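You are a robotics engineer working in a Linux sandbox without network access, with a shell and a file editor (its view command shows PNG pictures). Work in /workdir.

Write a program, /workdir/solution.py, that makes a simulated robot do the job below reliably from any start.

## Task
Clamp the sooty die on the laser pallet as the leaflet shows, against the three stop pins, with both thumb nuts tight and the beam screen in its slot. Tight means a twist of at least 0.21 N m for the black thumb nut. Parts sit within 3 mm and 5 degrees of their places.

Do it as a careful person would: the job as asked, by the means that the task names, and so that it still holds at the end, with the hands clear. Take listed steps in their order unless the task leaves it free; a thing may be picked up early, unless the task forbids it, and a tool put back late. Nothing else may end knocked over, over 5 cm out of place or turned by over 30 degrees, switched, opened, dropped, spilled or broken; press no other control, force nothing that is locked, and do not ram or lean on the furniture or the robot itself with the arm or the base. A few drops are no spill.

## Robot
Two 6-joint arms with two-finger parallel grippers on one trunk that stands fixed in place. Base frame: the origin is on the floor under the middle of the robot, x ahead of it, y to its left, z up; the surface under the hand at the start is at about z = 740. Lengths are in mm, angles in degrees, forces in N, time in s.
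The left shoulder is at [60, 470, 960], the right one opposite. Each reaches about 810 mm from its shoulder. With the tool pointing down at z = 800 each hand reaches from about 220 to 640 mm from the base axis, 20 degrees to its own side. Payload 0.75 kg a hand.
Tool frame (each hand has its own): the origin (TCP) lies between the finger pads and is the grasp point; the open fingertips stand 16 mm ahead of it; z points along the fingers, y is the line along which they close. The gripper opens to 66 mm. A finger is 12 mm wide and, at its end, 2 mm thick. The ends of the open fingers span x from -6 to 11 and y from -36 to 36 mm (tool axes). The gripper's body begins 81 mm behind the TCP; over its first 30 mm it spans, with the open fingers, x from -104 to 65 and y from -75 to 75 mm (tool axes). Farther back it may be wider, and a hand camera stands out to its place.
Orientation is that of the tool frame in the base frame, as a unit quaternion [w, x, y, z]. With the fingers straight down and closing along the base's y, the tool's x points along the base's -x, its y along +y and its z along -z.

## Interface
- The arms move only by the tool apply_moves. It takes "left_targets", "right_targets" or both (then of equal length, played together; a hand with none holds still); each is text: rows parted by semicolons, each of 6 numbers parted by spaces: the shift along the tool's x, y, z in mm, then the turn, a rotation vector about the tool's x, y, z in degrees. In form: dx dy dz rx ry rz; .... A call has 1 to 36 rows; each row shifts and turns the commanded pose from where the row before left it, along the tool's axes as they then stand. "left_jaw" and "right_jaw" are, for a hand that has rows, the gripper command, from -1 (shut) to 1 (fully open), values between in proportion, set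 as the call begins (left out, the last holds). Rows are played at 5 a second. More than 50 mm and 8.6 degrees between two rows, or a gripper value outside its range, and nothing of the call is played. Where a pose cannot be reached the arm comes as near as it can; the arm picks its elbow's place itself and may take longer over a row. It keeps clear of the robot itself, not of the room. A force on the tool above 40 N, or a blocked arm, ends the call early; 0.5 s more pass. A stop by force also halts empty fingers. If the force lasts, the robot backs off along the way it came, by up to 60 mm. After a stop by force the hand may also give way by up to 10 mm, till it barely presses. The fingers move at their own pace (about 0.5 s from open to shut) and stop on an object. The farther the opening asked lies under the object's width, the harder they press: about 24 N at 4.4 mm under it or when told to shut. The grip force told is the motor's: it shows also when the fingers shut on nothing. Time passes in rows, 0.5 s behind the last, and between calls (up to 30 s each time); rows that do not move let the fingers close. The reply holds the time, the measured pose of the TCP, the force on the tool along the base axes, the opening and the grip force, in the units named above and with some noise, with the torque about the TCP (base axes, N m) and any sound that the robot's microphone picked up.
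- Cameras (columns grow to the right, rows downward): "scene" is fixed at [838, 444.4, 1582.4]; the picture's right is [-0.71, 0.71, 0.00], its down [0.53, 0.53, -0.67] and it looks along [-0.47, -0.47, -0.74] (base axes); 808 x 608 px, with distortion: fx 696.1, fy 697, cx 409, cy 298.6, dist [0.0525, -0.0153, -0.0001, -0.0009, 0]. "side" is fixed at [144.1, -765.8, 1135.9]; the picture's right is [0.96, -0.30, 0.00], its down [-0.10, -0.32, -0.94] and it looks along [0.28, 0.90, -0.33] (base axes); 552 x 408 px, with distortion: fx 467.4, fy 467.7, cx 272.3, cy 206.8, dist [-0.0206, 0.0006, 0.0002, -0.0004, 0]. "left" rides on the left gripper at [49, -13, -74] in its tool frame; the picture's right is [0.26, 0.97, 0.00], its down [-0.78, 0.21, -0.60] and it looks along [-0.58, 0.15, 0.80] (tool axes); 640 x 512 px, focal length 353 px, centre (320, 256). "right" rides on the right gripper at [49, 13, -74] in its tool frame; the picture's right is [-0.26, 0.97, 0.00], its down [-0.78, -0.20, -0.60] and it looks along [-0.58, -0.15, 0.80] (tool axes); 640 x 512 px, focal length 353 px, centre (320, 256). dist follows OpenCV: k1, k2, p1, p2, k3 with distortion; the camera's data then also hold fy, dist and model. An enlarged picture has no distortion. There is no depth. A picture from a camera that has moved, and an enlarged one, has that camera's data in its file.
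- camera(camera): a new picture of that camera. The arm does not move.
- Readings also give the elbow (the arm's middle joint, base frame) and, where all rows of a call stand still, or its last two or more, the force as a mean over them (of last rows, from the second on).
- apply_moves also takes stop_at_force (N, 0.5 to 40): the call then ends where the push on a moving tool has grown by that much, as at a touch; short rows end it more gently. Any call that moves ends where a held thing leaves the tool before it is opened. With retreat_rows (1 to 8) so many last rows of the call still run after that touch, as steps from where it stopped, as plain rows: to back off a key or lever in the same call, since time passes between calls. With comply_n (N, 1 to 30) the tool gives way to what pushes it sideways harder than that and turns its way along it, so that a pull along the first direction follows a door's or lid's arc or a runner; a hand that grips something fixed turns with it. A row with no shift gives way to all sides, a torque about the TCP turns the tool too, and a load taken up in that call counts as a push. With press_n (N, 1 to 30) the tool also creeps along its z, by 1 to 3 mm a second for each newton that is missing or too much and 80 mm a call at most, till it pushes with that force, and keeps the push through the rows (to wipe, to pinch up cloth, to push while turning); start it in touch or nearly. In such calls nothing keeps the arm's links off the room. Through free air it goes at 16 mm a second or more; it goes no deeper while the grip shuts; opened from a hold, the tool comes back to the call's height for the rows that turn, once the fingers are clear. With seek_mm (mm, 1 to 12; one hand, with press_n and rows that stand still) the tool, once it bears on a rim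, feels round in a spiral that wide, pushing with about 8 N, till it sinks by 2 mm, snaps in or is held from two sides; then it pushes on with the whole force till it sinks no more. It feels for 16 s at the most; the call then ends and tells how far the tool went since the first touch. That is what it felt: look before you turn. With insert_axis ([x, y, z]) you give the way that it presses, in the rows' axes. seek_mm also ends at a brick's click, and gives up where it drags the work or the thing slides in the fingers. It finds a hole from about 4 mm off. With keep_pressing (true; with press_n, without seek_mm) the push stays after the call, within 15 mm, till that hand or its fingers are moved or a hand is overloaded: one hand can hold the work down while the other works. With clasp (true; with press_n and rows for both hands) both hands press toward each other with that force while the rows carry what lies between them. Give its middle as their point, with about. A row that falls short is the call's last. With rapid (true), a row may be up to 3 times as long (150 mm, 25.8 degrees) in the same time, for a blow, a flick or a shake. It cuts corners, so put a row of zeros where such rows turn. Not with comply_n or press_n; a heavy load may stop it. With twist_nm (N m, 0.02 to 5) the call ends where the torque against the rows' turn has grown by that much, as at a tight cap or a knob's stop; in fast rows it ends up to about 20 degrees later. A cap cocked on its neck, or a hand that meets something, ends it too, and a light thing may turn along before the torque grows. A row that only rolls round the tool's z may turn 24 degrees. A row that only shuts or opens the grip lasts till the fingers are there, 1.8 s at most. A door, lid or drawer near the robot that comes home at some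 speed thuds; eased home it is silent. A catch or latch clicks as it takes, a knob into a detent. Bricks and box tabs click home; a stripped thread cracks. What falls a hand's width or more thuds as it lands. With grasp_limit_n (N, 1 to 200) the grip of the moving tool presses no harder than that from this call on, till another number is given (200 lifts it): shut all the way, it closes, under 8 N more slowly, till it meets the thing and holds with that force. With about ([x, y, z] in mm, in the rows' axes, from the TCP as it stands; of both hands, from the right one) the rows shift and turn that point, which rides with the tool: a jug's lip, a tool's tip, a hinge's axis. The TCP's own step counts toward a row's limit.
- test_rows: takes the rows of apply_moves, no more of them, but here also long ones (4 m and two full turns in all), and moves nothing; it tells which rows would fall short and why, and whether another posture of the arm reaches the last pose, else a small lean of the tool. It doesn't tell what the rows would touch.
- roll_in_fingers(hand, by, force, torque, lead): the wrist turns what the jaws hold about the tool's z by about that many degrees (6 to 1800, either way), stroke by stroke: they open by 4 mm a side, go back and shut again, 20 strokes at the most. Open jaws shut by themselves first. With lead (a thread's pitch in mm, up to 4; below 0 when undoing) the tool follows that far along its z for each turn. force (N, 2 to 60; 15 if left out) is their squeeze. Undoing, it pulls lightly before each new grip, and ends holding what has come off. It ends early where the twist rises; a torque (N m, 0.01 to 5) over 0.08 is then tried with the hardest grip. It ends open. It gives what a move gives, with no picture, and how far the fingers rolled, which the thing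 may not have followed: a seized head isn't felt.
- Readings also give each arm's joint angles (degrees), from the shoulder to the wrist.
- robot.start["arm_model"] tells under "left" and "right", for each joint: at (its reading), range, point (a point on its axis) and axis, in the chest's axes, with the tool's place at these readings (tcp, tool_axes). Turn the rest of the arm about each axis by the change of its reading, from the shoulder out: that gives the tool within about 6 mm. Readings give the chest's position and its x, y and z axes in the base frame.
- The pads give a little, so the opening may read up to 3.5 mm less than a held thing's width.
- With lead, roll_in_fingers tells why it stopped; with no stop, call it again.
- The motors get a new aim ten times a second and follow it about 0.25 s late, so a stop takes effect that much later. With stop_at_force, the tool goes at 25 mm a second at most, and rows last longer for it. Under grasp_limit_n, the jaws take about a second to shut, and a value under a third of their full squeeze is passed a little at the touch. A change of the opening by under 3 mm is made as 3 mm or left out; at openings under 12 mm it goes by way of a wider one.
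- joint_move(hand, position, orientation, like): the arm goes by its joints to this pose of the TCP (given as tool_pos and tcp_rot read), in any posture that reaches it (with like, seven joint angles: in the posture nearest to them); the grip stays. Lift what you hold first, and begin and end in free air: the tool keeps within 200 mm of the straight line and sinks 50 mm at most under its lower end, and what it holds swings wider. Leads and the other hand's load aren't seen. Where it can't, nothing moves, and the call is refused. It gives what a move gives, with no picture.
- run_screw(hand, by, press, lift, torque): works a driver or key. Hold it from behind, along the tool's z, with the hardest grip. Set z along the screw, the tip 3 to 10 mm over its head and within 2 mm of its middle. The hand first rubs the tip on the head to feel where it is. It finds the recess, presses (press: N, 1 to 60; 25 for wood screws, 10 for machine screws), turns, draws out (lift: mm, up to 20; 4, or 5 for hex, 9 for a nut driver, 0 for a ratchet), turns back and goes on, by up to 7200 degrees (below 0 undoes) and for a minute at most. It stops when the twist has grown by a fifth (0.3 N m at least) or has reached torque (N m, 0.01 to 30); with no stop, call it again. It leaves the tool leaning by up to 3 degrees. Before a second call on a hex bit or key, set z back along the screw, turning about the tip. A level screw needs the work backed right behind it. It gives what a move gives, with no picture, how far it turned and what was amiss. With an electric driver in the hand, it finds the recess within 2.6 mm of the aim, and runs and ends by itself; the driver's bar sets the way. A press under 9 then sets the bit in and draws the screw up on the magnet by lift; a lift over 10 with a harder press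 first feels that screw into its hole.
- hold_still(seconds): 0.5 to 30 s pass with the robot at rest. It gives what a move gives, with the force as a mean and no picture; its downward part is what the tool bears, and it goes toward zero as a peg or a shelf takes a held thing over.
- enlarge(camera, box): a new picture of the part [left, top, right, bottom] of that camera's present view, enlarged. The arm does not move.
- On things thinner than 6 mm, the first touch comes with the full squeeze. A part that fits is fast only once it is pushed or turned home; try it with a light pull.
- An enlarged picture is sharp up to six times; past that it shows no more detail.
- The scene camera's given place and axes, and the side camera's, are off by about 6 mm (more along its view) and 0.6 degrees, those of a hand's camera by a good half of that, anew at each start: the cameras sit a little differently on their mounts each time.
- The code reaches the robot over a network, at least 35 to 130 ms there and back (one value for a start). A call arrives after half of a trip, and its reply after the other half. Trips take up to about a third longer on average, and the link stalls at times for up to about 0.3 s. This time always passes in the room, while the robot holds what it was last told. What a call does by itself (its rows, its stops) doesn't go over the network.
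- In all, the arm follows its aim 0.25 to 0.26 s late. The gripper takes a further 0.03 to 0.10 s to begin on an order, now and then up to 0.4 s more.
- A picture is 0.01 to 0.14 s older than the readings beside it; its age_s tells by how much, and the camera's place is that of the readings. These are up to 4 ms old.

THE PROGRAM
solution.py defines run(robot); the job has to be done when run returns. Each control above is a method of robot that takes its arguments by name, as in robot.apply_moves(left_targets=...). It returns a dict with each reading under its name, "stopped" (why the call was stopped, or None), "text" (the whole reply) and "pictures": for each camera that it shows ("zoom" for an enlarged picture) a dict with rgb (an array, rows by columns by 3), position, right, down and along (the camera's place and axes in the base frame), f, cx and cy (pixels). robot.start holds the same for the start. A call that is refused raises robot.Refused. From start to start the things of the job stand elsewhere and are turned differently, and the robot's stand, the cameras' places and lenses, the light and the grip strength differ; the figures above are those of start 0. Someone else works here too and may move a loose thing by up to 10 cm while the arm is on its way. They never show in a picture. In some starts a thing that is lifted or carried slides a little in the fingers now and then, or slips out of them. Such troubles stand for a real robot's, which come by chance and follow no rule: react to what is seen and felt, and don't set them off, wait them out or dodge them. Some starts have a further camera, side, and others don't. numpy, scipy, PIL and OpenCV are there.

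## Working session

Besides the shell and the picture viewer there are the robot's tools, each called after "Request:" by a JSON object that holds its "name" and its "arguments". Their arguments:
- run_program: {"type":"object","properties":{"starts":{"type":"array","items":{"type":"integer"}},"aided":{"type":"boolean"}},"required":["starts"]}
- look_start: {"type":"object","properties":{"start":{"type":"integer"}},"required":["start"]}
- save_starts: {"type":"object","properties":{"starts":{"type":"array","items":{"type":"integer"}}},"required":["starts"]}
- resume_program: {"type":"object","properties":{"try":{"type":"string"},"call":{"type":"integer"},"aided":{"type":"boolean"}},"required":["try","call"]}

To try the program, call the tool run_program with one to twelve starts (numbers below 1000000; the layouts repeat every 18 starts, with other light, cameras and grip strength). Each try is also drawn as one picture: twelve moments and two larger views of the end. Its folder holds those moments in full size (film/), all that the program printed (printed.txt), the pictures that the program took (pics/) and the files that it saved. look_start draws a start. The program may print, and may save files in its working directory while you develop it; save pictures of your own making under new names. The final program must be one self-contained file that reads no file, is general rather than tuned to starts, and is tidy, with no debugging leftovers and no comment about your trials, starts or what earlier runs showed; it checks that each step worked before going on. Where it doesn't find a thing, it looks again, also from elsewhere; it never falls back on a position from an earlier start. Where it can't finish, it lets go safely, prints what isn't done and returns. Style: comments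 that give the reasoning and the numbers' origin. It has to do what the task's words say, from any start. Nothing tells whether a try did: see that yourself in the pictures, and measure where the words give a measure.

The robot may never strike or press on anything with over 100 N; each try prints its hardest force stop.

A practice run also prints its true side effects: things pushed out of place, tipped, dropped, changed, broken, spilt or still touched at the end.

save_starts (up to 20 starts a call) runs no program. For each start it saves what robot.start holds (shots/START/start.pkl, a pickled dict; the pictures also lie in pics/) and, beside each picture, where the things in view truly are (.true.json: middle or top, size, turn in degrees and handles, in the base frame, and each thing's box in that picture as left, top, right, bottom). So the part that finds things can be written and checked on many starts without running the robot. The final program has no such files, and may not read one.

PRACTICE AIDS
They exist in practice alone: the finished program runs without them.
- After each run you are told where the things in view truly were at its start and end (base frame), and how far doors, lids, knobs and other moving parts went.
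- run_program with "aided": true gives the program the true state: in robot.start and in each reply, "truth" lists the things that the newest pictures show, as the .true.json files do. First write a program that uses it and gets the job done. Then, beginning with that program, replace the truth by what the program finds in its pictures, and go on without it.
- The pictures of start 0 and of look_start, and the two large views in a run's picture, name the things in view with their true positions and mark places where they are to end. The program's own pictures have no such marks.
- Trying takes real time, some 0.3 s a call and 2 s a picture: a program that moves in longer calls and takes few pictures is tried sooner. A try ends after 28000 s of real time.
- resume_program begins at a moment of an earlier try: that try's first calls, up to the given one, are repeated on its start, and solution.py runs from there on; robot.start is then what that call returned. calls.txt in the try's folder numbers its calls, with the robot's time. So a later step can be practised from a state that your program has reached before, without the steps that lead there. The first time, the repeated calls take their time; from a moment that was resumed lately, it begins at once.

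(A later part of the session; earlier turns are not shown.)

```bash
cd /workdir; cat src/70_work.py src/80_job.py
```

```text
# ---------------------------------------------------------------------------
# Handling parts. Each step is measured in the hand's own pictures, against the
# part or the pallet, so that the arm's model has to be right only over centimetres.
# ---------------------------------------------------------------------------

PINCH = np.array([PAD, 0, 12])      # amid the pads, in the tool's frame
# Where to aim, in turn, if a part catches on a rim: the holes take it from about 1 mm off.
NUDGES = [(0, 0), (0, 0), (0.6, 0.6), (-0.6, -0.6), (0.6, -0.6), (-0.6, 0.6)]
TWIST = 0.30        # N m: the task's 0.21 and a margin for the reading; the pads slip at about 0.55
TURN_STEP = 7.5     # degrees in a row; the robot allows 8.6


class Worker(Hand):
    def measure(self, part, doubts, pivot=None):
        """Fit a part to an enlarged picture of where it is thought to be. Gives fit and picture.

        A rounded edge shows as two lines, so one picture tells a part's distance only to a few
        millimetres. Of the doubts, the narrowest first, a wider one has to fit clearly better.
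        """
        zoom = self.look(part.place[:3, 3], 2 * norm(part.kind.half) + 18)
        best = Fit(part.place)
        for doubt in doubts:
            fit = locate([zoom], part.kind.shape, part.place, doubt, self.hiding(part), pivot)
            note("fit", part.kind.name, fit.share, fit.count, step_between(part.place, fit.pose), fit.pose[:3, 3])
            if not best.good or fit.merit > 1.25 * best.merit:
                best = fit
        note("measure", part.kind.name, best.share, best.count, step_between(part.place, best.pose), best.pose[:3, 3])
        snap(part.kind.name, zoom, [(part.kind.shape, best.pose)], self.hiding(part))
        return best, zoom

    def hiding(self, part=None):
        return self.site.covers(self, part) + [(FIXTURE, np.eye(4))]

    def over(self, T):
        """A pose over T at which the hand can open wide, higher than a post that was moved there."""
        heights, points = self.site.heights(self), apply(T, self.cloud())
        rise = max(45, 38 - points[:, 2].min())
        while heights.gap(points + rise * UP, 9) < 6 and rise < 150:
            rise += 5
        return shift(z=rise) @ T

    def roomy_opening(self, T, part, width):
        """The widest of some openings at which the fingers have room at T."""
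        heights = self.site.heights(self, part)
        for opening in np.minimum(width + np.array([20, 14]), FULL_OPENING):
            wide, narrow = (heights.gap(apply(T, finger_points(o)), 3) for o in (opening, width + PLAY))
            if wide > min(narrow, 3) - 0.3:
                return opening
        return width + PLAY

    def holding(self, width):
        """The pads give, so the opening reads up to 3.5 mm less than the width between them."""
        return max(width - 5, 2.5) < self.opening < width + 2

    def find_again(self, part, expected, view=None):
        """The part's pose as this hand sees it, alike to the expected one. With a wide view, it
        may also turn out to lie the other way round."""
        kind, far = part.kind, 3 if view else 1.5
        fit, zoom = self.measure(part, [(far, far, 0.6, 0.8, 0.8, far + 1), (3, 3, 3, 4, 4, 5)], shift(*part.place[:3, 3]))
        if view and not part.holder:
            other = confirm(view, zoom, kind, [part.pose], self.hiding(part))
            fit = other if other.good and (other.merit > 1.15 * fit.merit or not fit.good) else fit
        if not fit.good:
            if not part.holder:
                self.site.lose(part)
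            raise Trouble(f"the {kind.name} is not where it was")
        T = kind.nearest_alike(kind.levelled(fit.pose), expected)
        if not part.holder:
            part.seen_at(fit.pose)
            if any(np.greater(kind.difference(expected, T), (4, 7))):
                raise Trouble(f"the {kind.name} lies otherwise than thought")
        return T

    def pick(self, part, grasp, expected):
        self.travel(self.over(expected @ grasp.tool), FULL_OPENING)
        seen = self.find_again(part, expected, self.take_view())
        T = seen @ grasp.tool
        opening = self.roomy_opening(T, part, grasp.width)
        self.glide(shift(z=32) @ T, 15, opening=opening)
        self.settle(shift(z=32) @ T, PINCH, 1.5, 3, 1.5, 3)
        self.glide(T, 7)
        # Someone may have moved it meanwhile; and from here it is seen against the fingers.
        seen = self.find_again(part, seen)
        self.settle(seen @ grasp.tool, PINCH, 1.0, 1.2, 1.5, 4)
        self.grip(0)
        note("shut", self.opening, self.force)
        if not self.holding(grasp.width):
            self.grip(opening)
            raise Trouble(f"the fingers did not get the {part.kind.name}")
        if part.holder:
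            part.holder.let_go()
        self.part, self.hold, self.width, part.holder = part, inv(self.tool) @ seen, grasp.width, self
        self.load = WEIGHTS.get(part.kind, 0.0)
        # Slowly out of a ring, the rails or a hole.
        self.glide(shift(z=24) @ self.tool, 6, rest=False, learn=False)

    def watch(self, part):
        """Measure a long part from the side: from over its end neither its height nor its pitch shows."""
        if self.watching is not part:
            middle = part.place[:3, 3]
            off = wrap(heading(part.place[:3, 1]) - self.outward(middle), 180)
            self.look_from(middle * (1, 1, 0.5), 230, 35, facing=self.outward(middle) + off - np.clip(off, -20, 20))
            self.watching = part
        self.take_view(PALLET)
        # Pocket, slot or pads fix where it is across its length.
        return self.measure(part, [(2, 0.1, 2.5, 0.7, 4, 0.7), (8, 0.2, 8, 1, 12, 1)])[0]

    def check_hold(self):
        """See how the part sits in the fingers: it can slide along the pads and swing between them."""
        part = self.part
        doubts = [(0.5, 1.5, 0.5, 2, 0.8, 2), (2.5, 1.5, 2.5, 2, 5, 2), (6, 1.5, 8, 3, 20, 3)]
        if part.kind is SCREEN:
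            # This hand's camera sees the screen edge on, so it tells only what the other can't.
            watched, doubts = self.site.other(self).watch(part), [(0.1, 1.5, 0.1, 2, 0.1, 2)]
            if watched.good:
                self.hold = inv(self.tool) @ watched.pose
        fit, _ = self.measure(part, doubts, self.tool @ shift(*PINCH))
        if fit.good:
            self.hold = inv(self.tool) @ fit.pose
        return watched.good if part.kind is SCREEN else fit.good

    def hover(self, seat, S):
        """The tool's pose with the part well over its place S, and over that place's neighbours."""
        gap = self.site.heights(self, self.part).gap(apply(S, self.part.kind.skin), 5)
        return shift(z=max(seat.entry + 18, 6 - gap)) @ S @ inv(self.hold)

    def lower(self, seat, S):
        """Lower the part to S step by step. Tells if it got there."""
        T = S @ inv(self.hold)
        lead = apply(inv(T), seat.lead)
        first, *steps = (motion @ T for motion in seat.way_in())
        if seat.rock.any():
            # The raised end comes down wide of the pin beside it.
            self.glide(shift(*-2.5 * seat.aside, 7) @ first, 8, rest=False, learn=False)
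        self.glide(first, 8)
        self.settle(first, lead, 0.6 if seat.entry else 1.5, 1.5, 0.7, 5)
        for step in steps:
            self.follow([self.joints_for(step)], rest=False, learn=False)
            height, wished = (apply(E, lead)[2] - seat.lead[2] for E in (self.tool, step))
            note("down", wished, apply(self.tool, lead) - seat.lead, self.force)
            # In free air the arm trails by 3 mm at most; 5.5 mm press with about 3 N.
            if height - wished > 5.5 or max(height, wished) < 0:
                break
        # The lowest rim that a part can catch on is that of a pocket, 5 mm up.
        return height < 2.8 or not seat.entry

    def let_go(self):
        """Open, and go straight up."""
        part = self.part
        opening = self.roomy_opening(self.tool, part, self.width)
        part.pose, part.holder, self.part, self.load = part.place, None, None, 0.0
        self.follow([self.q], learn=False)
        self.grip(opening)
        T = self.tool
        self.glide(shift(z=24) @ T, 6, rest=False, learn=False)
        self.glide(self.over(T), 12)

    def put_in(self, seat, S):
        """Bring the held part down into the seat, at S or a pose alike. Gives that pose."""
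        part, kind = self.part, self.part.kind
        self.travel(self.hover(seat, S))
        for nudge in NUDGES:
            self.take_view(PALLET if seat in SEATS else FIXTURE)
            if not self.check_hold() and seat.entry:
                raise Trouble(f"the {kind.name} is not seen in the fingers")
            meant = self.true_pose(self.joints_for(self.hover(seat, S))) @ self.hold
            if seat.entry and kind.difference(meant, part.place)[1] > 5:
                # It has swung in the fingers: the hand has to stand otherwise, if there is room for that.
                grasp = Grasp(inv(self.hold), self.width)
                cost, poses = reach_costs(self, self.site.heights(self, part), kind, seat.pose, [grasp])
                if np.isinf(cost[0]):
                    raise Trouble(f"the {kind.name} has slid in the fingers")
                S = poses[0]
                self.travel(self.hover(seat, S))
                self.take_view(PALLET)
            S = kind.nearest_alike(S, part.place)
            if self.lower(seat, shift(*nudge) @ S):
                return S
            self.glide(shift(z=seat.entry + 6) @ self.tool, 6, rest=False, learn=False)
            self.glide(self.hover(seat, S), 8)
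        raise Trouble(f"{seat} does not go in")

    def set_down(self, seat, S):
        part, kind, site = self.part, self.part.kind, self.site
        S = self.put_in(seat, S)
        self.let_go()
        part.pose = S
        self.grip(FULL_OPENING)
        if seat.rock.any():
            fit = (site.other(self) if kind is SCREEN else self).watch(part)
        else:
            self.take_view(PALLET if seat in SEATS else FIXTURE)
            fit, _ = self.measure(part, [(1.5, 1.5, 0.6, 1.5, 1.5, 2), (3, 3, 4, 5, 5, 5)], shift(*S[:3, 3]))
        if not fit.good:
            site.lose(part)
            raise Trouble(f"the {kind.name} is not where it was set down")
        site.record(part, fit.pose)
        note("PLACED", kind.name, part.seat, step_between(seat.pose, kind.nearest_alike(fit.pose, seat.pose)))
        # The pallet is not fastened, and creeps by fractions of a millimetre when it is worked on.
        for hand in site.hands:
            hand.spread[6:8, 6:8] += 0.3 ** 2 * np.eye(2)

    def carry_out(self, move):
        note("MOVE", self.side, move.part.kind.name, move.cost, move.seat, move.start[:3, 3], self.joints_for(move.start @ move.grasp.tool), self.joints_for(move.end @ move.grasp.tool))
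        other = self.site.other(self)
        if not other.part:
            other.park()
        if not self.part:
            self.pick(move.part, move.grasp, move.start)
        other.park()
        if move.seat:
            self.set_down(move.seat, move.end)
        else:
            self.travel(move.end @ inv(self.hold))
            self.take_view()
            if not self.check_hold():
                raise Trouble(f"the {move.part.kind.name} is not seen in the fingers")
            self.settle(move.end @ inv(self.hold), PINCH, 1.5, 2, 1.5, 3)
            other.park()

    def recover(self):
        """After a trouble: note a part that is gone from the fingers, and get a known command."""
        if self.part:
            self.grip(0)
            if not self.holding(self.width):
                self.site.lose(self.part)
                self.part.holder, self.part, self.load = None, None, 0.0
        if not self.aim_known:
            self.parked = False
            self.park()

    def sweep(self, nut):
        """The longest turn that this hand can give a nut in one stroke, as tool poses round its middle."""
        heights, best = self.site.heights(self, nut, alone=True), []
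        home = shift(*nut.pose[:2, 3], NUT_HOME)
        for lean in (0, 10, 20, 30, 40):
            # Clockwise from above; the tips reach just under the rim's middle.
            tools = np.array([pose(pointing_down(self.outward(home[:3, 3]) + a, lean), (0, 0, lean / 12 - 0.5))
                              @ shift(-PAD, 0, -16) for a in np.arange(120, -121, -TURN_STEP)])
            free = (strain(self.joints_for(home @ tools)) < 1.2) & (room_costs(heights, home @ tools, 36) < 2.5)
            for is_free, run in itertools.groupby(range(len(tools)), key=lambda k: free[k]):
                run = tools[list(run)]
                if is_free and len(run) > len(best) + 1:
                    best = run
        return best

    def stroke(self, nut, sweep):
        """Grip the nut, turn it, let go and come back. Gives the angle, and if the twist ended it."""
        fit, _ = self.measure(nut, [(1, 1, 2.5, 1.5, 1.5, 1)])
        middle = shift(*(fit.pose if fit.good else nut.pose)[:3, 3])
        self.glide(middle @ sweep[0], 8)
        self.settle(middle @ sweep[0], PINCH, 1.2, 1.2, 1.5, 3)
        self.grip(0)
        if not self.holding(29.5):
            self.grip(44)
            raise Trouble("the fingers did not get the thumb nut")
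        sinks = np.arange(len(sweep)) * TURN_STEP / 360 * THREAD_PITCH
        path = np.array([self.joints_for(shift(z=-z) @ middle @ T) for z, T in zip(sinks, sweep)])
        try:
            self.follow(path[1:], rest=False, learn=False, twist_nm=TWIST)
        except Trouble:
            pass        # a stop is what the last strokes are meant to end in
        stopped, at = self.reply["stopped"] or "", norm(path - self.q).argmin()
        note("stroke", at * TURN_STEP, middle[2, 3], stopped, self.force, self.reply[self.side + "_torque"], self.opening, apply(self.tool, PINCH), self.q - path[at])
        self.grip(44)
        nut.pose = shift(*nut.pose[:2, 3], max(middle[2, 3] - sinks[at], NUT_HOME))
        rise = 30 if stopped else 0
        if stopped:
            self.glide(shift(z=rise) @ self.tool, 8, learn=False)
            self.reset_aim()
        self.follow([self.joints_for(shift(z=rise) @ middle @ T) for T in sweep[at::-1]])
        return at * TURN_STEP, "torque grew" in stopped

    def screw_down(self, nut, sweep, tight):
        """Run the nut down to the strap. Tight, till two strokes in a row end at the twist, the second at once."""
        self.site.other(self).park()
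        self.travel(self.over(shift(*nut.pose[:3, 3]) @ sweep[0]), FULL_OPENING)
        self.take_view(PALLET)
        self.grip(44)
        was_twisted = False
        # The thread takes 6.4 turns; a hand that slips on the rim needs more.
        for _ in range(int(11 * 360 / TURN_STEP / (len(sweep) - 1)) + 4):
            turned, twisted = self.stroke(nut, sweep)
            left = nut.pose[2, 3] - NUT_HOME
            # Higher up than two turns, a twist is the joints' friction, not the strap.
            twisted = twisted and left < 2 * THREAD_PITCH
            if twisted and was_twisted and turned < 35 or not tight and (twisted or left < THREAD_PITCH):
                return True
            was_twisted = twisted
        return False
# ---------------------------------------------------------------------------
# The job.
# ---------------------------------------------------------------------------

SMALL, LARGE = (PIN, BAR, POST, NUT), (STRAP, SCREEN, DIE)
# The kit board keeps the small parts to the pallet's left and the large ones to its right.
USUAL_SPOTS = [((-130, 50), (NUT,)), ((-90, 190), SMALL), ((-50, 330), SMALL), ((60, 330), SMALL),
               ((60, 200), SMALL), ((-160, -20), (NUT,)), ((-165, 140), (NUT,)),
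               ((-100, -130), LARGE), ((-10, -250), LARGE), ((-100, -250), LARGE)]
EVERYWHERE = [(x, y) for y in range(420, -381, -115) for x in (-160, -40, 80)]


class Job:
    def __init__(self, robot):
        self.site = Site()
        self.hands = self.site.hands = [Worker(robot, side, self.site) for side in ("left", "right")]
        self.tight = []

    def get_ready(self):
        left, right = self.hands
        for hand in self.hands:
            # The hands start high over the table, so they can go straight apart.
            hand.follow(list(np.linspace(hand.q, hand.parking, 12)[1:]), learn=False)
            hand.reset_aim()
            hand.parked = True
        views = left.get_ready()
        left.park()
        right.base = left.stand()
        views += right.get_ready()
        # Each hand's first and last view look out over the pallet.
        T = find_leaflet([view for k, view in enumerate(views) if k % 4 in (0, 3) and view.calibrated])
        note("leaflet", None if T is None else step_between(np.eye(4), T))
        if T is not None:
            self.site.leaflet = [(LEAFLET, T)]

    def look_for(self, spot, kinds, thorough=False, roll=0):
        """Look at a spot of the table with the nearer hand, and note the missing parts seen there."""
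        site, point = self.site, np.r_[spot[:2], -15.0]
        if not any(map(site.lacks, kinds)):
            return
        free = [hand for hand in self.hands if not hand.part]
        hand = min(free, key=lambda hand: norm(point - apply(hand.stand(), hand.shoulder)))
        site.other(hand).park()
        hand.look_from(point, 270, 15, roll)
        view = hand.take_view()
        note("LOOK", hand.side, spot, [k.name for k in kinds if site.lacks(k)])
        snap("wide", view, site.loose())
        for kind in filter(site.lacks, kinds):
            # The pallet's holes and reflections look like parts, which lie there only after a drop.
            known = site.loose() + site.leaflet + ([] if thorough else [(PALLET, np.eye(4))])
            guesses = suggest(view.without(known), kind, point, 170)[:5]
            seats = [(1, [seat.pose]) for seat in site.empty_seats() if thorough and seat.kind is kind]
            for score, poses in seats + guesses:
                middle = poses[0][:3, 3]
                taken = any(norm(middle - T[:3, 3]) < 14 for _, T in site.loose())
                if score < (0.3 if thorough else 0.42) or taken or not in_full_view(view, kind, poses[0]):
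                    continue
                zoom = hand.look(middle, 2 * norm(kind.half) + 26)
                fit = (locate([zoom], kind.shape, poses[0], (2, 2, 4, 4, 4, 4), hand.hiding()) if score == 1
                       else confirm(view, zoom, kind, poses, hand.hiding()))
                note("candidate", kind.name, score, fit.share, fit.count, fit.pose[:3, 3], fit.pose[:3, 2])
                if fit.share > 0.3: snap("cand", zoom, [(kind.shape, fit.pose)], hand.hiding())
                if fit.good and fit.count > 100:
                    site.record(Part(kind), fit.pose)
                if not site.lacks(kind):
                    break

    def find_missing(self, needed):
        """Search till all parts are found: where they were, where they belong, then everywhere."""
        site, kinds = self.site, SMALL + LARGE
        if not (site.clues or site.lacks(needed)):
            return
        # A thing that someone moves goes up to 100 mm.
        ring = [np.zeros(3)] + [rot_z(a) @ (85, 0, 0) for a in range(0, 360, 60)]
        looks = [(clue + step, kinds, True) for step in ring for clue in site.clues]
        looks += USUAL_SPOTS + [(spot, kinds, True, 50) for spot, kinds in USUAL_SPOTS]
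        looks += [(spot, kinds, True, roll) for roll in (0, -50) for spot in EVERYWHERE]
        for look in looks:
            try:
                self.look_for(*look)
            except Trouble as trouble:
                self.recover(trouble)
        site.clues = []
        if site.lacks(needed):
            raise Hopeless(f"a {needed.name} is nowhere to be found")

    def recover(self, trouble):
        print("Trouble:", trouble)
        note("TROUBLE", trouble)
        for hand in self.hands:
            try:
                hand.recover()
            except Trouble as more:
                print("Trouble:", more)

    def fill(self, seat):
        troubles = 0
        for _ in range(16):
            try:
                self.find_missing(seat.kind)
                if seat not in self.site.empty_seats():
                    return
                move = next_move(self.site, seat, min(troubles, 3))
                if move is None:
                    raise Hopeless(f"no hand can bring {seat}")
                move.hand.carry_out(move)
            except Trouble as trouble:
                troubles += 1
                self.recover(trouble)
        raise Hopeless(f"{seat} keeps going wrong")

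    def screw_down(self, nut, tight):
        for _ in range(3):
            try:
                hand, sweep = max(((hand, hand.sweep(nut)) for hand in self.hands), key=lambda pair: len(pair[1]))
                note("SWEEP", hand.side, len(sweep), nut.pose[:3, 3], tight)
                if len(sweep) > 4 and hand.screw_down(nut, sweep, tight):
                    self.tight += [nut] * tight
                    return
            except Trouble as trouble:
                self.recover(trouble)
        raise Hopeless("a thumb nut does not get tight")

    def work(self):
        self.get_ready()
        for seat in SEATS[:-1]:
            checkpoint(self)
            self.fill(seat)
        # A toe presses the die outside its bar, so one strap tightened alone would tip it.
        first, second = (part for part in self.site.parts if part.kind is NUT)
        for nut, tight in ((first, False), (second, True), (first, True)):
            checkpoint(self)
            self.screw_down(nut, tight)
        checkpoint(self)
        self.fill(SEATS[-1])

    def leave(self):
        """Set down what a hand still holds, and take both hands away."""
        for hand in self.hands:
            for _ in range(3):
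                try:
                    move = plan(self.site, hand.part, None, True, 1) if hand.part else None
                    if move:
                        move.hand.carry_out(move)
                    hand.park()
                    break
                except Trouble as trouble:
                    self.recover(trouble)

    def report(self):
        undone = [f"{seat} is not in place" for seat in self.site.empty_seats()]
        undone += ["a thumb nut is not tight"] * (2 - len(self.tight))
        print("Not done: " + "; ".join(undone) if undone else "Done: all parts seen in place, both nuts tight.")


def run(robot):
    job = Job(Counting(robot))
    try:
        job.work()
    except (Hopeless, Trouble) as reason:
        print("Giving up:", reason)
        note("GIVE UP", reason)
    job.leave()
    job.report()
```

```bash
cd /workdir; cat src/60_plan.py src/50_find.py
```

```text
# ---------------------------------------------------------------------------
# Planning: which hand takes which part how, and whether it has to be set down
# on the way, to be turned over or to reach the other hand.
# ---------------------------------------------------------------------------

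PAD = 4.0           # the pads' middle, along the tool's x
PLAY = 8.0          # the least that the fingers open beyond a part's width
STEEPEST = 62       # degrees of lean; beyond that the gripper's body is lower than its fingertips
DETOUR = 5.0        # the cost of setting a part down and taking it again


class Grasp:
    """The tool's pose in a part's frame, the width between the pads, and what speaks against it."""

    def __init__(self, tool, width, cost=0.0):
        self.tool, self.width, self.cost = tool, width, cost


def grasps(kind, width, places, depths, tilts, across=AS_FITTED, cost=0.0, pad=PAD):
    """Grasps that close along the y of across, with each place so deep along the tool's z."""
    found = []
    for place, depth, tilt in itertools.product(places, depths, tilts):
        tool = pose(across @ pointing_down(0, tilt), place) @ shift(-pad, 0, -depth)
        if GRIPPER.distance(apply(inv(tool), kind.skin)).min() > 8:
            # A deep hold near the part's middle is the surest.
            found.append(Grasp(tool, width, cost + (depth - depths[0]) / 6 + abs(place[0]) / kind.half[0]))
    return found


SLIGHT, ALL_ROUND = (-10, 0, 10, 20, 30, 40), range(-140, 141, 10)
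OVER_THE_EDGE = (-130, -90, -50, -45, -40, 40, 45, 50, 90, 130)
GRASPS = {
    PIN: grasps(PIN, 16, [(0, 0, 8)], (10, 15), ALL_ROUND),
    POST: grasps(POST, 18, [(0, 0, 6)], (10, 14), ALL_ROUND),
    # A nut on its head has its rim at the ground: only the pads' lowest corners get at that.
    NUT: (grasps(NUT, 29.5, [(0, 0, 2)], (12, 15), ALL_ROUND)
          + grasps(NUT, 29.5, [(0, 0, 1)], [15], (-140, -135, -130), cost=1, pad=6.5)),
    BAR: (grasps(BAR, 12, grid((-16, -8, 0, 8, 16), [0], [5]), (11, 14), SLIGHT)
          + grasps(BAR, 12, [(0, 0, 0)], [14], OVER_THE_EDGE, cost=1)
          + grasps(BAR, 44, [(0, 0, 0)], [18], OVER_THE_EDGE + (0,), rot_z(90), 1)
          + grasps(BAR, 21, [(0, 0, 0)], [14], SLIGHT, ON_SIDE, 1)),
    DIE: (grasps(DIE, 48, [(0, 0, 0)], (11, 13), SLIGHT)
          + grasps(DIE, 48, [(0, 0, 0)], [12], OVER_THE_EDGE, cost=2)
          + grasps(DIE, 18, [(0, 0, 0)], [12], OVER_THE_EDGE + (0,), ON_SIDE, 2)),
    STRAP: [grasp for way in (AS_FITTED, rot_z(180)) for grasp in
            grasps(STRAP, 24, grid((-10, 0, 10, 20), [0]), (12, 15), SLIGHT, way)
            + grasps(STRAP, 24, [(0, 0, 0)], [15], OVER_THE_EDGE, way, 2)
            + grasps(STRAP, 12, [(0, 0, 0)], [12], OVER_THE_EDGE + (0,), way @ ON_SIDE, 2)],
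    SCREEN: grasps(SCREEN, 6, grid(range(-45, 46, 15), [0], [22]), [8], range(-10, 61, 10)),
}


def room_costs(heights, tools, width):
    """What it costs that fingers and gripper come close to something at each of these tool poses."""
    fingers = np.vstack([finger_points(width + PLAY), finger_points(width)[FINGER_TIPS]])
    gaps = heights.gaps(apply(tools.astype(np.float32), fingers.astype(np.float32)), (0, 1, 3, 5))
    body = heights.gaps(apply(tools.astype(np.float32), GRIPPER_SKIN.astype(np.float32)), (5, 9, 20))
    # A settled tool is within a millimetre or so of its place, a moving one within three.
    costs = np.clip(3 - gaps[0], 0, 3) / 2 + (gaps[1:] < 0.5).T @ (8, 2, 0.5) + (body[1:] < 8).T @ (8, 2)
    return np.where((gaps[0] < 0.5) | (body[0] < 4), np.inf, costs)


def reach_costs(hand, heights, kind, T, choices):
    """For each grasp: its least cost on a part at T, and which of the poses alike to T gives that."""
    alike = T @ kind.turns
    tools = alike[None] @ np.array([grasp.tool for grasp in choices])[:, None]
    lean = np.arccos(np.clip(-tools[..., 2, 2], -1, 1)) / DEG
    # Fingers that close along a slope would push the part into the ground.
    sloping = np.abs(tools[..., 2, 1]) > np.abs(tools[..., 2, 1]).min(1, keepdims=True) + 0.1
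    costs = np.where((lean > STEEPEST) | sloping, np.inf, (lean / 30) ** 2)
    for rise, weight in ((0, 1.0), (60, 0.5)):
        open_ = np.isfinite(costs)
        if open_.any():
            costs[open_] += weight * strain(hand.joints_for(shift(z=rise) @ tools[open_]))
    widths = np.array([grasp.width for grasp in choices])[:, None]
    for width in np.unique(widths):
        open_ = np.isfinite(costs) & (widths == width)
        if open_.any():
            costs[open_] += room_costs(heights, tools[open_], width)
    return costs.min(1), alike[costs.argmin(1)]


def overloads(hand, kind, poses, choices):
    """By how many N m the part at each of these poses is too much for the shoulder to raise."""
    q = hand.joints_for(poses @ np.array([grasp.tool for grasp in choices]))
    return np.maximum(hand.moment(q, WEIGHTS.get(kind, 0)) - hand.LIFTS, 0)


def blindness(hand, choices):
    """A camera that looks along a part's axis sees neither how it leans nor its foot."""
    eyes = np.array([apply(grasp.tool, hand.mount[:3, 3]) for grasp in choices])
    return 6.0 * (norm(eyes[:, :2]) < np.tan(18 * DEG) * np.abs(eyes[:, 2]))


def resting_places(heights, kind):
    """Ways to set such a part down on free spots, the spots 70 mm apart or more."""
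    places = np.vstack([grid((-100, -112, -124), range(-180, 301, 10), [BOARD_TOP]),
                        grid((-40, -15, 10), range(-290, 291, 10), [BOARD_TOP])])
    if kind is DIE:
        # Where the nuts leave it no room on the board, it fits on the table's strip in front of that.
        places = np.vstack([places, grid([TABLE_FRONT + 24], range(-150, 151, 10), [TABLE_TOP])])
    found = []
    for R in (R for rest in kind.rests if rest is not LEANING for R in kind.headings(rest, 30)):
        T = kind.levelled(pose(R, (0, 0, kind.foot(R))))
        skin, level = apply(T, kind.skin), places[:, 2]
        near, wide = (heights.level(places[:, None] + skin, margin).max(1) > level + 1 for margin in (9, 20))
        base = places[:, None] + skin * 0.6
        overhung = (heights.level(base).min(1) < level - 1) | (base[..., 0].min(1) < TABLE_FRONT + 8)
        spots = []
        # The roomy spots first, and of those the ones that both hands reach.
        for k in np.argsort(100 * wide + norm(places - (-150, 0, 0))):
            if not (near[k] or overhung[k]) and all(norm(places[k] - spot) > 70 for spot in spots):
                spots.append(places[k])
        found += [shift(*spot) @ T for spot in spots]
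    return found


def tippiness(kind, T):
    """Its height at T against its least width."""
    return kind.foot(T[:3, :3]) / kind.half[np.abs(T[2, :3]) < 0.5].min()


def meeting_place(site):
    """Where one hand passes the screen to the other: upright between the shoulders, over all else."""
    return site.base() @ pose(rot_z(90), (390, 0, 900))


class Move:
    """A hand takes a part at start and brings it to end, which is a pose alike to the seat's."""

    def __init__(self, cost, hand, part, grasp, start, end, seat):
        self.cost, self.hand, self.part, self.grasp = cost, hand, part, grasp
        self.start, self.end, self.seat = start, end, seat


def plan(site, part, seat, detours, whim):
    """The first move on the part's cheapest way to the seat, or with no seat to any free spot.

    whim shakes the costs, so that a try that went wrong is not simply repeated.
    """
    kind, holder = part.kind, part.holder
    choices = GRASPS[kind] + ([Grasp(inv(holder.hold), holder.width)] if holder else [])
    own = np.array([grasp.cost for grasp in choices])
    meeting = meeting_place(site)
    offered = holder and kind is SCREEN and norm(part.place[:3, 3] - meeting[:3, 3]) < 30
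    maps = [site.heights(hand, part, alone=not offered or hand is holder) for hand in site.hands]
    stops = [seat.pose if seat else part.place]
    if detours and kind is SCREEN:
        # The screen is too thin to stand by itself: it changes hands in the air, or goes back in its rails.
        stops.append(meeting if seat else SCREEN_RAILS)
    elif detours:
        stops += [T for T in resting_places(maps[0], kind) if seat or norm(T[:3, 3] - stops[0][:3, 3]) > 70]
    takes, leaves = [], []
    for hand, heights in zip(site.hands, maps):
        cost, poses = reach_costs(hand, heights, kind, kind.levelled(part.place), choices)
        cost += 4 * overloads(hand, kind, poses, choices)
        if holder:
            cost[:-1] += 0 if offered and hand is not holder else np.inf
            cost[-1] = 0 if hand is holder else np.inf
        takes.append((cost + own + whim * site.chance.random(len(own)), poses))
        leaves.append([reach_costs(hand, heights, kind, T, choices) for T in stops])
        leaves[-1][0][0][:] += blindness(hand, choices) if seat else np.inf
        if stops[-1] is meeting:
            # There each hand keeps to its own side of the screen's middle.
            cost, poses = leaves[-1][-1]
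            points = apply(inv(meeting) @ poses @ np.array([grasp.tool for grasp in choices]), hand.cloud(False))
            cost[((hand.sign * points[..., 0]).max(1) > -20) | bool(offered)] = np.inf

    # Indexed by hand, stop and grasp. Each round allows one more stop on the way.
    # A load that the shoulder can't raise it can still lower, only less nimbly.
    heavy = np.array([[overloads(hand, kind, poses, choices) for _, poses in at] for hand, at in zip(site.hands, leaves)])
    costs = np.array([[cost for cost, _ in at] for at in leaves]) + heavy
    tolls = np.array([0] + [DETOUR + (kind is not SCREEN) * tippiness(kind, T) for T in stops[1:]])
    onward = np.where(tolls > 0, np.inf, 0) if seat else tolls
    for _ in range(3 if seat else 0):
        finish = (costs + onward[:, None]).min(1, keepdims=True)
        onward[1:] = ((costs + 3 * heavy + own + finish).min((0, 2)) + tolls)[1:]
    total = np.array([cost for cost, _ in takes])[:, None] + costs + onward[:, None]
    h, s, g = np.unravel_index(total.argmin(), total.shape)
    if np.isinf(total[h, s, g]):
        return None
    goal = seat if s == 0 else None if stops[s] is meeting else Seat(kind, stops[s], 16 * (kind is SCREEN))
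    return Move(total[h, s, g], site.hands[h], part, choices[g], takes[h][1][g], leaves[h][s][1][g], goal)


def in_the_way(part, seat):
    """Whether a loose part lies in this seat or over it."""
    column = Heights([(seat.kind.shape, seat.pose)])
    return not part.holder and column.level(apply(part.pose, part.kind.skin), 3).max() > TABLE_TOP


def next_move(site, seat, whim):
    """The next move towards filling this seat, with whichever part comes cheapest, or None."""
    loose = [part for part in site.parts if not part.seat]
    first = ([part for part in loose if part.holder]
             or [part for part in loose if norm(part.pose[:2, 3]) < 180 and in_the_way(part, seat)])
    if first and first[0].kind is not seat.kind:
        return plan(site, first[0], None, True, whim)
    if first and first[0].holder and whim > 1 and seat.kind is not SCREEN:
        # This hold has failed more than once: set the part down and take it anew.
        move = plan(site, first[0], None, True, whim)
        if move:
            return move
    parts = first[:1] or [part for part in loose if part.kind is seat.kind]
    for detours in (False, True):
        moves = [plan(site, part, seat, detours, whim) for part in parts]
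        best = min(filter(None, moves), key=lambda move: move.cost, default=None)
        if best and (detours or best.cost < DETOUR + 1.5):
            return best
    # No grasp has room: move the nearest neighbour away.
    spots = np.array([seat.pose[:3, 3]] + [part.place[:3, 3] for part in parts])
    apart = lambda part: norm(spots - part.place[:3, 3]).min()
    near = sorted((part for part in loose if part not in parts and apart(part) < 110), key=apart)
    held = [part for part in parts if part.holder]
    return next(filter(None, (plan(site, part, None, True, whim) for part in held or near)), None)
# ---------------------------------------------------------------------------
# Finding things: colours and edges in a wide picture suggest where a part may
# be, and an enlarged picture of that place decides.
# ---------------------------------------------------------------------------

def find_leaflet(views):
    """The leaflet's pose, from its outline in all these pictures, or None."""
    turns = [rot_z(a) for a in range(-24, 25, 3)]
    places = grid(np.arange(85, 230, 5), np.arange(-240, 241, 6), [TABLE_TOP])
    scores = sum(scan(view, LEAFLET, turns, places, 3, 50) for view in views)
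    fit = max((fit_edges(views, LEAFLET, T, (6, 6, 1, 0.3, 1, 3), [(FIXTURE, np.eye(4))], reaches=(10, 6, 3, 2))
               for _, T in best_poses(scores, turns, places, 12, 5)), key=lambda fit: fit.count)
    return fit.pose if fit.share > 0.7 and fit.count > 250 else None


def coloured(view, kind):
    """The pixels that have this kind's colour."""
    values = wrap(view.hsv[..., 0]), view.hsv[..., 1], view.hsv[..., 2]
    return np.all([(low <= v) & (v <= high) for v, (low, high) in zip(values, kind.colour)], 0)


def suggest(view, kind, around, radius):
    """The likeliest places of such a part within radius of a point: (score, poses), the best first."""
    mask = coloured(view, kind) & view.clear
    step, blur = (3, 2) if kind.half.max() < 30 else (4, 3)
    pixels = grid(np.arange(0, view.size[0], step), np.arange(0, view.size[1], step))[:, :2].astype(int)
    # A part's middle lies well inside its colour, and there are edges round about.
    inside = cv2.blur(mask.astype(np.float32), (9, 9)) > 0.6
    edged = cv2.blur(view.edges(blur).max(0), (int(3.5 * kind.half.max()),) * 2) > 30
    pixels = pixels[(inside & edged)[pixels[:, 1], pixels[:, 0]]]
    pixels = pixels[norm((view.on_level(pixels, 0) - around)[:, :2]) < radius]
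    rated = []
    for rest in kind.rests if len(pixels) else ():
        height = kind.foot(rest)
        places = view.on_level(pixels, BOARD_TOP + height)
        places = view.on_level(pixels, (TABLE_TOP if rest is LEANING else ground(places)[:, None]) + height)
        turns = kind.headings(rest, step / kind.half.max() / DEG)
        for score, T in best_poses(scan(view, kind.shape, turns, places, blur), turns, places, 8, 6):
            body = view.cover([(kind.shape, T)]) & view.clear
            rated.append((score * min(1.3 * mask[body].sum() / max(body.sum(), 1), 1), T))
    groups = []
    for score, T in sorted(rated, key=lambda item: -item[0]):
        group = next((g for g in groups if norm(g[1][0][:3, 3] - T[:3, 3]) < kind.half.max()), None)
        if group is None:
            groups.append((score, [T]))
        elif score > 0.65 * group[0]:
            group[1].append(T)
    return groups


def variants(view, kind, T):
    """Poses that a wide picture can't tell from T: turned over, or on the next level along the sight."""
    eye, found = view.camera[:3, 3], []
    for turn in (AS_FITTED, rot_z(180), rot_x(180), rot_y(180)):
        R = T[:3, :3] @ turn
        for level in (0, RIBS[0, 2], BOARD_TOP, TABLE_TOP):
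            p = eye + (T[:3, 3] - eye) * (level + kind.foot(R) - eye[2]) / (T[2, 3] - eye[2])
            feet = apply(pose(R, p), kind.corners)
            new = all(max(kind.difference(pose(R, p), other)) > 1 for other in found)
            if new and level in ground(np.vstack([p, feet[feet[:, 2] < level + 3]])):
                found.append(pose(R, p))
    return found


def in_full_view(view, kind, T):
    """Whether next to none of the part is cut off by the picture's border or the fingers."""
    return view.sees(apply(T, kind.skin)).mean() > 0.9


def confirm(view, zoom, kind, poses, others):
    """The pose, of these and their variants, that fits the enlarged picture best."""
    fits = []
    for T in (variant for T in poses[:4] for variant in variants(view, kind, T)):
        doubt, upright = ((4, 4, 0.6, 1, 1, 8) if is_level(T[:3, :3]) else (4, 4, 4, 6, 6, 8)), pose(None, T[:3, 3])
        near = fit_edges([view], kind.shape, T, doubt, others, upright, (4, 2)).pose
        fits.append(fit_edges([zoom], kind.shape, near, doubt, others, upright, (10, 5, 2), T))
    best = max(fits, key=lambda fit: fit.merit, default=Fit(poses[0]))
    if 0.25 < best.share < 0.7:
        # Half a match: the part may lean on something, or be turned otherwise than it seemed.
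        starts = [fit.pose for fit in sorted(fits, key=lambda fit: -fit.share)[:2]] + poses[:3]
        freer = max((locate([zoom], kind.shape, T, (3, 3, 4, 10, 10, 10), others, pose(None, T[:3, 3]), 2)
                     for T in starts), key=lambda fit: fit.merit)
        if freer.share > best.share + 0.2:
            return freer
    return best
```

```bash
cd /workdir; cat src/30_chain.py src/35_site.py; cat exp/e10.py
```

```text
# ---------------------------------------------------------------------------
# An arm's joints: where the readings say the tool is, and where it truly is.
# ---------------------------------------------------------------------------

# Link lengths as robot.start["arm_model"] gives them: the upper arm is cranked.
UPPER_ARM = np.array([59.55, 0.0, 300.0])
FOREARM, HAND = 300.0, 199.7
CRANK = np.arctan2(UPPER_ARM[0], UPPER_ARM[2]) / DEG


class Chain:
    """The six moving joints of one arm, and a Kalman filter for what their readings leave out.

    The filter's state is: the joints' offsets (6), the arm's stand (6), the hand's seat (6),
    the bending of shoulder and elbow (2), and a rest that holds only near the last view (6).
    The task puts the joints' errors at 2 to 6 degrees in all; the stand is at first unknown.
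    """

    DOUBT = np.r_[[2.0] * 6, 90, 90, 20, 0.7, 0.7, 8, [1.5] * 3, [0.4] * 3, 0.5, 0.5, [0.4] * 3, [0.1] * 3]
    NEAR = 30.0     # degrees of joint travel over which the rest fades

    def __init__(self, sign):
        self.sign = sign        # 1 for the right arm, -1 for the left, whose joints count mirrored
        self.shoulder = np.array([60.0, -470.0 * sign, 960.0])
        self.base = shift(-470, -40, -772)      # first guess: the pallet lies amid the hands' reach
        self.state = np.zeros(len(self.DOUBT))
        self.spread = np.diag(self.DOUBT ** 2)
        self.seen_at = np.zeros(6)

    def links(self, q):
        """The elbow, the wrist and the tool's pose, in the base frame."""
        waist = rot_z(self.sign * q[0])
        forearm = waist @ rot_y(q[1] + q[2])
        R = forearm @ rot_z(self.sign * q[3]) @ rot_y(q[4]) @ rot_z(self.sign * q[5])
        elbow = self.shoulder + waist @ rot_y(q[1]) @ UPPER_ARM
        wrist = elbow + FOREARM * forearm[:, 2]
        return elbow, wrist, pose(R, wrist + HAND * R[:, 2])

    def forward(self, q):
        return self.links(q)[2]

    def inverse(self, T):
        """The joints, elbow up, for one pose or a stack of them; out of reach the elbow is straight."""
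        w = T[..., :3, 3] - HAND * T[..., :3, 2] - self.shoulder
        upper = norm(UPPER_ARM)
        d = np.clip(norm(w), 60, upper + FOREARM - 0.01)
        waist = np.arctan2(w[..., 1], w[..., 0])
        lean = (np.arctan2(norm(w[..., :2]), w[..., 2])
                - np.arccos((upper ** 2 + d ** 2 - FOREARM ** 2) / (2 * upper * d)))
        bend = np.arccos((d ** 2 - upper ** 2 - FOREARM ** 2) / (2 * upper * FOREARM))
        forearm = Rotation.from_euler("ZY", np.stack([waist, lean + bend], -1)).as_matrix()
        M = np.swapaxes(forearm, -1, -2) @ T[..., :3, :3]
        q = np.stack([self.sign * waist, lean, bend, self.sign * np.arctan2(M[..., 1, 2], M[..., 0, 2]),
                      np.arccos(np.clip(M[..., 2, 2], -1, 1)),
                      self.sign * np.arctan2(M[..., 2, 1], -M[..., 2, 0])], -1)
        return q / DEG + np.array([0, -CRANK, CRANK, 0, 0, 0])

    def bending(self, q):
        """How far out from the shoulder and from the elbow the hand's weight hangs, in forearms."""
        levers = np.zeros(np.shape(q))
        levers[..., 2] = np.sin((q[..., 1] + q[..., 2]) * DEG)
        levers[..., 1] = np.sin((q[..., 1] + CRANK) * DEG) + levers[..., 2]
        return levers

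    def _fading(self, q):
        return np.exp(-norm(q - self.seen_at) / self.NEAR)

    def _offsets(self, q, state):
        return state[:6] + np.r_[0, state[18:20], 0, 0, 0] * self.bending(q)

    def stand(self, state=None):
        """The base frame's pose in the world, as this arm's shoulder gives it."""
        state = self.state if state is None else state
        return self.base @ shift(*state[6:9]) @ turned_about(rot_vec(state[9:12]), self.shoulder)

    def _model(self, q, state):
        return stepped(self.stand(state) @ self.forward(q + self._offsets(q, state)), state[12:18] + state[20:])

    def true_pose(self, q):
        """The tool's pose in the world at these readings."""
        return self._model(q, self.state * np.r_[np.ones(20), np.full(6, self._fading(q))])

    def joints_for(self, T):
        """The readings at which the tool truly is at the world pose T, or at each of a stack."""
        q, rest = self.seen_at, 0
        for _ in range(3 if T.ndim == 2 else 1):
            hand = stepped(np.eye(4), self.state[12:18] + rest * self.state[20:])
            bent = self.inverse(inv(self.stand()) @ T @ inv(hand))
            q = bent - self._offsets(bent - self._offsets(bent, self.state), self.state)
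            rest = self._fading(q)
        return q

    def _jacobian(self, q, state):
        T = self._model(q, state)
        return np.array([step_between(T, self._model(q, state + d)) * 100
                         for d in np.eye(len(state)) / 100]).T

    def move_on(self, q):
        """Carry the filter to the readings q. Gives the doubt of the tool's pose there."""
        keep = np.r_[np.ones(20), np.full(6, self._fading(q))]
        self.state = self.state * keep
        self.spread = self.spread * np.outer(keep, keep) + np.diag((1 - keep ** 2) * self.DOUBT ** 2)
        self.seen_at = q
        J = self._jacobian(q, self.state)
        return np.sqrt(np.diag(J @ self.spread @ J.T))

    def learn(self, T, spread):
        """Take in that the tool was seen at T, with that covariance, where the filter now stands."""
        # The readings are rounded to 0.1 mm and about 0.05 degrees.
        spread = spread + np.diag([0.1] * 3 + [0.05] * 3) ** 2
        state = self.state
        for _ in range(3):
            J = self._jacobian(self.seen_at, state)
            gain = self.spread @ J.T @ np.linalg.inv(J @ self.spread @ J.T + spread)
            miss = step_between(self._model(self.seen_at, state), T)
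            state = self.state + gain @ (miss + J @ (state - self.state))
        self.state, self.spread = state, self.spread - gain @ J @ self.spread
# ---------------------------------------------------------------------------
# What stands where, and how much room that leaves a hand.
# ---------------------------------------------------------------------------

def leaflet_shape():
    """The leaflet on its easel: 420 wide, leaning back by 30 degrees. Origin: amid its lower edge."""
    shape, front = Shape(3.0), unit((-0.87, 0, 0.5))
    sheet = [(1, -210, 2), (1, 210, 2), (152, 210, 264), (152, -210, 264)]
    for k in range(4):
        shape.line(sheet[k - 1], sheet[k], front, front)
    shape.solids.append(Solid([(x, y, z) for x, z in ((0, 0), (153, 265), (195, 0)) for y in (-210, 210)]))
    return shape


LEAFLET = leaflet_shape()
# Till the leaflet is found, it is taken to stand anywhere from 25 mm behind the board on.
UNSEEN_LEAFLET = [(LEAFLET, shift(100, y, TABLE_TOP)) for y in (-200, 200)]
# A heap of clothes, some 85 mm high, lies on the table past the board's right end.
CLUTTER = Shape()
CLUTTER.solids.append(Solid([(x, y, z) for x in (30, 450) for y, z in (
    (-395, TABLE_TOP), (-395, 10), (-460, 80), (-650, 80), (-650, TABLE_TOP))]))
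# The robot's own platform, in its base frame.
PLATFORM = Shape().block((-200, -640, 700), (190, 640, 835))
# The gripper behind the fingers, in the tool's frame: rail, body and wrist, and the two cameras.
GRIPPER = (Shape().block((-15, -76, -98), (28, 76, -72)).block((-35, -40, -240), (30, 40, -72))
           .block((25, -35, -125), (65, 35, -72)).block((-112, -27, -138), (-35, 27, -98)))
GRIPPER_SKIN = np.vstack([solid.skin(18) for solid in GRIPPER.solids])
FINGER_SKIN = np.vstack([solid.skin(spacing) for solid, spacing in zip(FINGERS[1].solids, (5, 8, 10))])
FINGER_SKIN[FINGER_SKIN[:, 2] > 15.9, 2] = 17.5     # the tips touch 1.5 mm sooner than they show
FINGER_TIPS = np.tile(FINGER_SKIN[:, 2] > -15, 2)


def finger_points(opening):
    return np.vstack([(FINGER_SKIN + (0, opening / 2, 0)) * (1, side, 1) for side in (1, -1)])


class Heights:
    """The height of the highest thing over each square millimetre, also widened by each of MARGINS.

    A hand that is over this map is free of everything, and so is its way straight up.
    """

    MARGINS = (1, 3, 5, 9, 20)
    CORNER, CELLS = np.array([-450, -650]), np.array([900, 1350])

    def __init__(self, things):
        z = np.full(self.CELLS, TABLE_TOP, np.float32)
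        for shape, T in things:
            for solid in shape.solids:
                self._add(z, solid, T)
        self.maps = {0: z}
        for last, margin in zip((0,) + self.MARGINS, self.MARGINS):
            kind = cv2.MORPH_ELLIPSE if margin < 10 else cv2.MORPH_RECT
            self.maps[margin] = cv2.dilate(self.maps[last], cv2.getStructuringElement(kind, (2 * (margin - last) + 1,) * 2))

    def _cells(self, points):
        return np.clip(np.rint(points[..., :2] - self.CORNER).astype(int), 0, self.CELLS - 1)

    def _add(self, z, solid, T):
        cells = self._cells(apply(T, solid.corners))
        (i0, j0), (i1, j1) = cells.min(0), cells.max(0) + 1
        x, y = np.ogrid[i0:i1, j0:j1]
        top, bottom = np.inf, -np.inf
        for n, d in zip(solid.n @ T[:3, :3].T, solid.d):
            room = d + n @ T[:3, 3] + 0.5 * norm(n[:2]) - n[0] * (x + self.CORNER[0]) - n[1] * (y + self.CORNER[1])
            if n[2] > -1e-6:
                top = np.minimum(top, room / max(n[2], 1e-6))
            else:
                bottom = np.maximum(bottom, room / n[2])
        z[i0:i1, j0:j1] = np.maximum(z[i0:i1, j0:j1], np.where(top >= bottom, top, TABLE_TOP))

    def level(self, points, margin=0):
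        cells = self._cells(np.asarray(points, float))
        return self.maps[margin][cells[..., 0], cells[..., 1]]

    def gaps(self, points, margins):
        """For each margin, how high the lowest of each set of points is over all that lies that near it."""
        cells = self._cells(points)
        index = cells[..., 0] * self.CELLS[1] + cells[..., 1]
        return np.array([(points[..., 2] - self.maps[margin].take(index)).min(-1) for margin in margins])

    def gap(self, points, margin):
        return self.gaps(points, [margin])[0]


def ground(points):
    """The level of pallet, ribs, board or table under each point."""
    x, y = points[..., 0], points[..., 1]
    on_pallet = (np.abs(x) < 62.5) & (np.abs(y) < 120)
    on_ribs = (np.abs(x - RIBS[0, 0]) < 11) & (np.abs(y[..., None] - RIBS[:, 1]).min(-1) < 20)
    on_board = (-159 < x) & (x < 74.5) & (np.abs(y) < 319.5)
    return np.select([on_pallet, on_ribs, on_board], [0, RIBS[0, 2], BOARD_TOP], TABLE_TOP)


class Part:
    def __init__(self, kind):
        self.kind, self.pose = kind, None
        self.holder = None      # the hand that has it
        self.seat = None        # the seat that it was seen in

    @property
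    def place(self):
        """Its pose now, in a hand or not."""
        return self.holder.tool @ self.holder.hold if self.holder else self.pose

    def seen_at(self, T):
        """Take in a measured pose. What is within a fit's error of resting level does rest level."""
        self.pose = self.kind.levelled(T)
        over = self.pose[2, 3] - self.kind.foot(self.pose[:3, :3]) - ground(self.pose[:3, 3])
        self.pose = shift(z=-over * (abs(over) < 2.5)) @ self.pose


class Site:
    def __init__(self):
        self.parts, self.hands = [], []
        self.clues = []         # where parts were last, that have gone missing
        self.leaflet = UNSEEN_LEAFLET
        self.chance = np.random.default_rng(0)

    def lacks(self, kind):
        return sum(seat.kind is kind for seat in SEATS) > sum(part.kind is kind for part in self.parts)

    def empty_seats(self):
        return [seat for seat in SEATS if not any(part.seat is seat for part in self.parts)]

    def record(self, part, T):
        """Note where a part was seen, and whether that is in a seat."""
        part.seen_at(T)
        part.seat = None
        part.seat = next((seat for seat in self.empty_seats() if seat.kind is part.kind and seat.holds(T)), None)
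        if part not in self.parts:
            self.parts.append(part)

    def lose(self, part):
        self.clues.append(part.place[:3, 3] * (1, 1, 0))
        self.parts.remove(part)

    def base(self):
        """The robot's base frame in the world."""
        left, right = (apply(hand.stand(), hand.shoulder) for hand in self.hands)
        return pose(rot_z(heading(left - right) - 90), (left + right) / 2) @ shift(-60, 0, -960)

    def other(self, hand):
        return self.hands[hand is self.hands[0]]

    def loose(self, without=None):
        """The parts as (shape, pose)."""
        return [(part.kind.shape, part.place) for part in self.parts if part is not without]

    def covers(self, hand, without=None):
        """What may hide something from this hand's camera, apart from pallet and board."""
        return self.loose(without) + self.other(hand).body()

    def heights(self, hand, without=None, alone=False):
        """All that this hand can run into; alone, once the other hand is out of the way."""
        return Heights((self.loose(without) if alone else self.covers(hand, without)) + self.leaflet
                       + [(FIXTURE, np.eye(4)), (CLUTTER, np.eye(4)), (PLATFORM, self.base())])

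def truth_of(reply,name): return [(t['centre'],t['yaw'],t['tilt']) for t in reply.get('truth',[]) if t['name']==name]
def run(robot):
    job=resume(robot); L,R=job.hands; site=job.site
    nut=[p for p in site.parts if p.kind is NUT and p.pose[1,3]>0][0]
    a=L; sweep=a.sweep(nut); R.park()
    a.travel(a.over(shift(*nut.pose[:3,3])@sweep[0]),FULL_OPENING); a.take_view(PALLET); a.grip(44)
    mid=shift(nut.pose[0,3],nut.pose[1,3],53.8)
    at=lambda x: mid@pose(rot_z(-x))@sweep[0]
    def tz(): return a.reply['left_torque'][2]
    def log(tag,x):
        n=[t for t in truth_of(a.reply,'black thumb nut') if t[0][1]>30]
        note(tag,x,'hand',wrap(heading(sweep[0][:3,1])-heading(a.tool[:3,1])),'T',a.reply['left_torque'],'open',a.opening,'pinch',apply(a.tool,PINCH)-mid[:3,3],n,(a.reply['stopped'] or '')[:40])
    def go(xs,**k):
        try: a.follow([a.joints_for(at(x)) for x in xs],rest=False,learn=False,**k)
        except Trouble as t: pass
    def here(): return (heading(sweep[0][:3,1])-heading(a.tool[:3,1])+60)%360-60
    def regrip(x):
        a.grip(44); log('opened',here())
        if not a.aim_known: a.reset_aim()
        h=here(); a.follow([a.joints_for(at(u)) for u in np.linspace(h,x,int(abs(h-x)/7.5)+2)[1:]]); a.settle(at(x),PINCH,1,1.2,1.5,3); a.grip(0); log('shut',x)
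    a.glide(at(0),8); a.settle(at(0),PINCH,1.2,1.2,1.5,3); a.grip(0); log('shut',0); note(a.reply['text'][:900]); note([k for k in a.reply])
    x=0
    while x<230 and tz()<0.34:
        s=6 if tz()<0.09 else 2.5
        x+=s; go([x]); log('step',x)
    a.play([a.aim]*3); log('held',x)
    seat=x; regrip(x-45-4); x=x-49
    while x<230 and tz()<0.42:
        x+=2; go([x]); log('again',x)
    # loosen
    regrip(x-6); x-=6
    for k in range(14):
        x-=2.5; go([x]); log('undo',x)
    for pace,tw in((7.5,0.1),(4,0.1),(2.5,0.1),(4,0.2),(7.5,0.05)):
        # back off by about 90 degrees
        h=here(); regrip(h+45*int((200-h)/45)); x=here()
        go(np.arange(x-2,x-20,-2.5)); log('loose',x-20); go(np.arange(x-25,x-95,-7.5)); x=here(); log('loose',x)
        go(np.arange(x+pace,min(x+pace*36,245),pace),twist_nm=tw); log('RUN %s %s'%(pace,tw),here())
        x=here(); a.aim_known=a.reply['stopped'] is None
        regrip(x-45); x-=45
        while x<230 and tz()<0.34:
            x+=2.5; go([x]); log('probe',x)
        a.grip(44); a.follow([a.joints_for(at(x-8))])
    a.grip(44); a.glide(shift(z=70)@a.tool,8)
    # drift of leaning sweeps in free air
    tools=[shift(0,0,150)@pose(pointing_down(a.outward(np.zeros(3))+u,25))@shift(-PAD,0,-16) for u in np.arange(75,-76,-7.5)]
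    a.travel(tools[0]); a.reset_aim()
    for k,opt in enumerate(({},{},{'twist_nm':0.3},{'twist_nm':0.3})):
        for _ in range(2):
            try:
                a.follow([a.joints_for(T) for T in tools[1:]],rest=False,learn=False,**opt); note('fwd',a.q-a.goal,a.reply['text'][-300:].replace('\n',' | ') if k==0 else '')
                a.follow([a.joints_for(T) for T in tools[::-1]],learn=False); note('back',a.q-a.goal)
            except Trouble as t: note(t)
        a.reset_aim(); note('reset',opt,a.q-a.goal)
    a.park()
```

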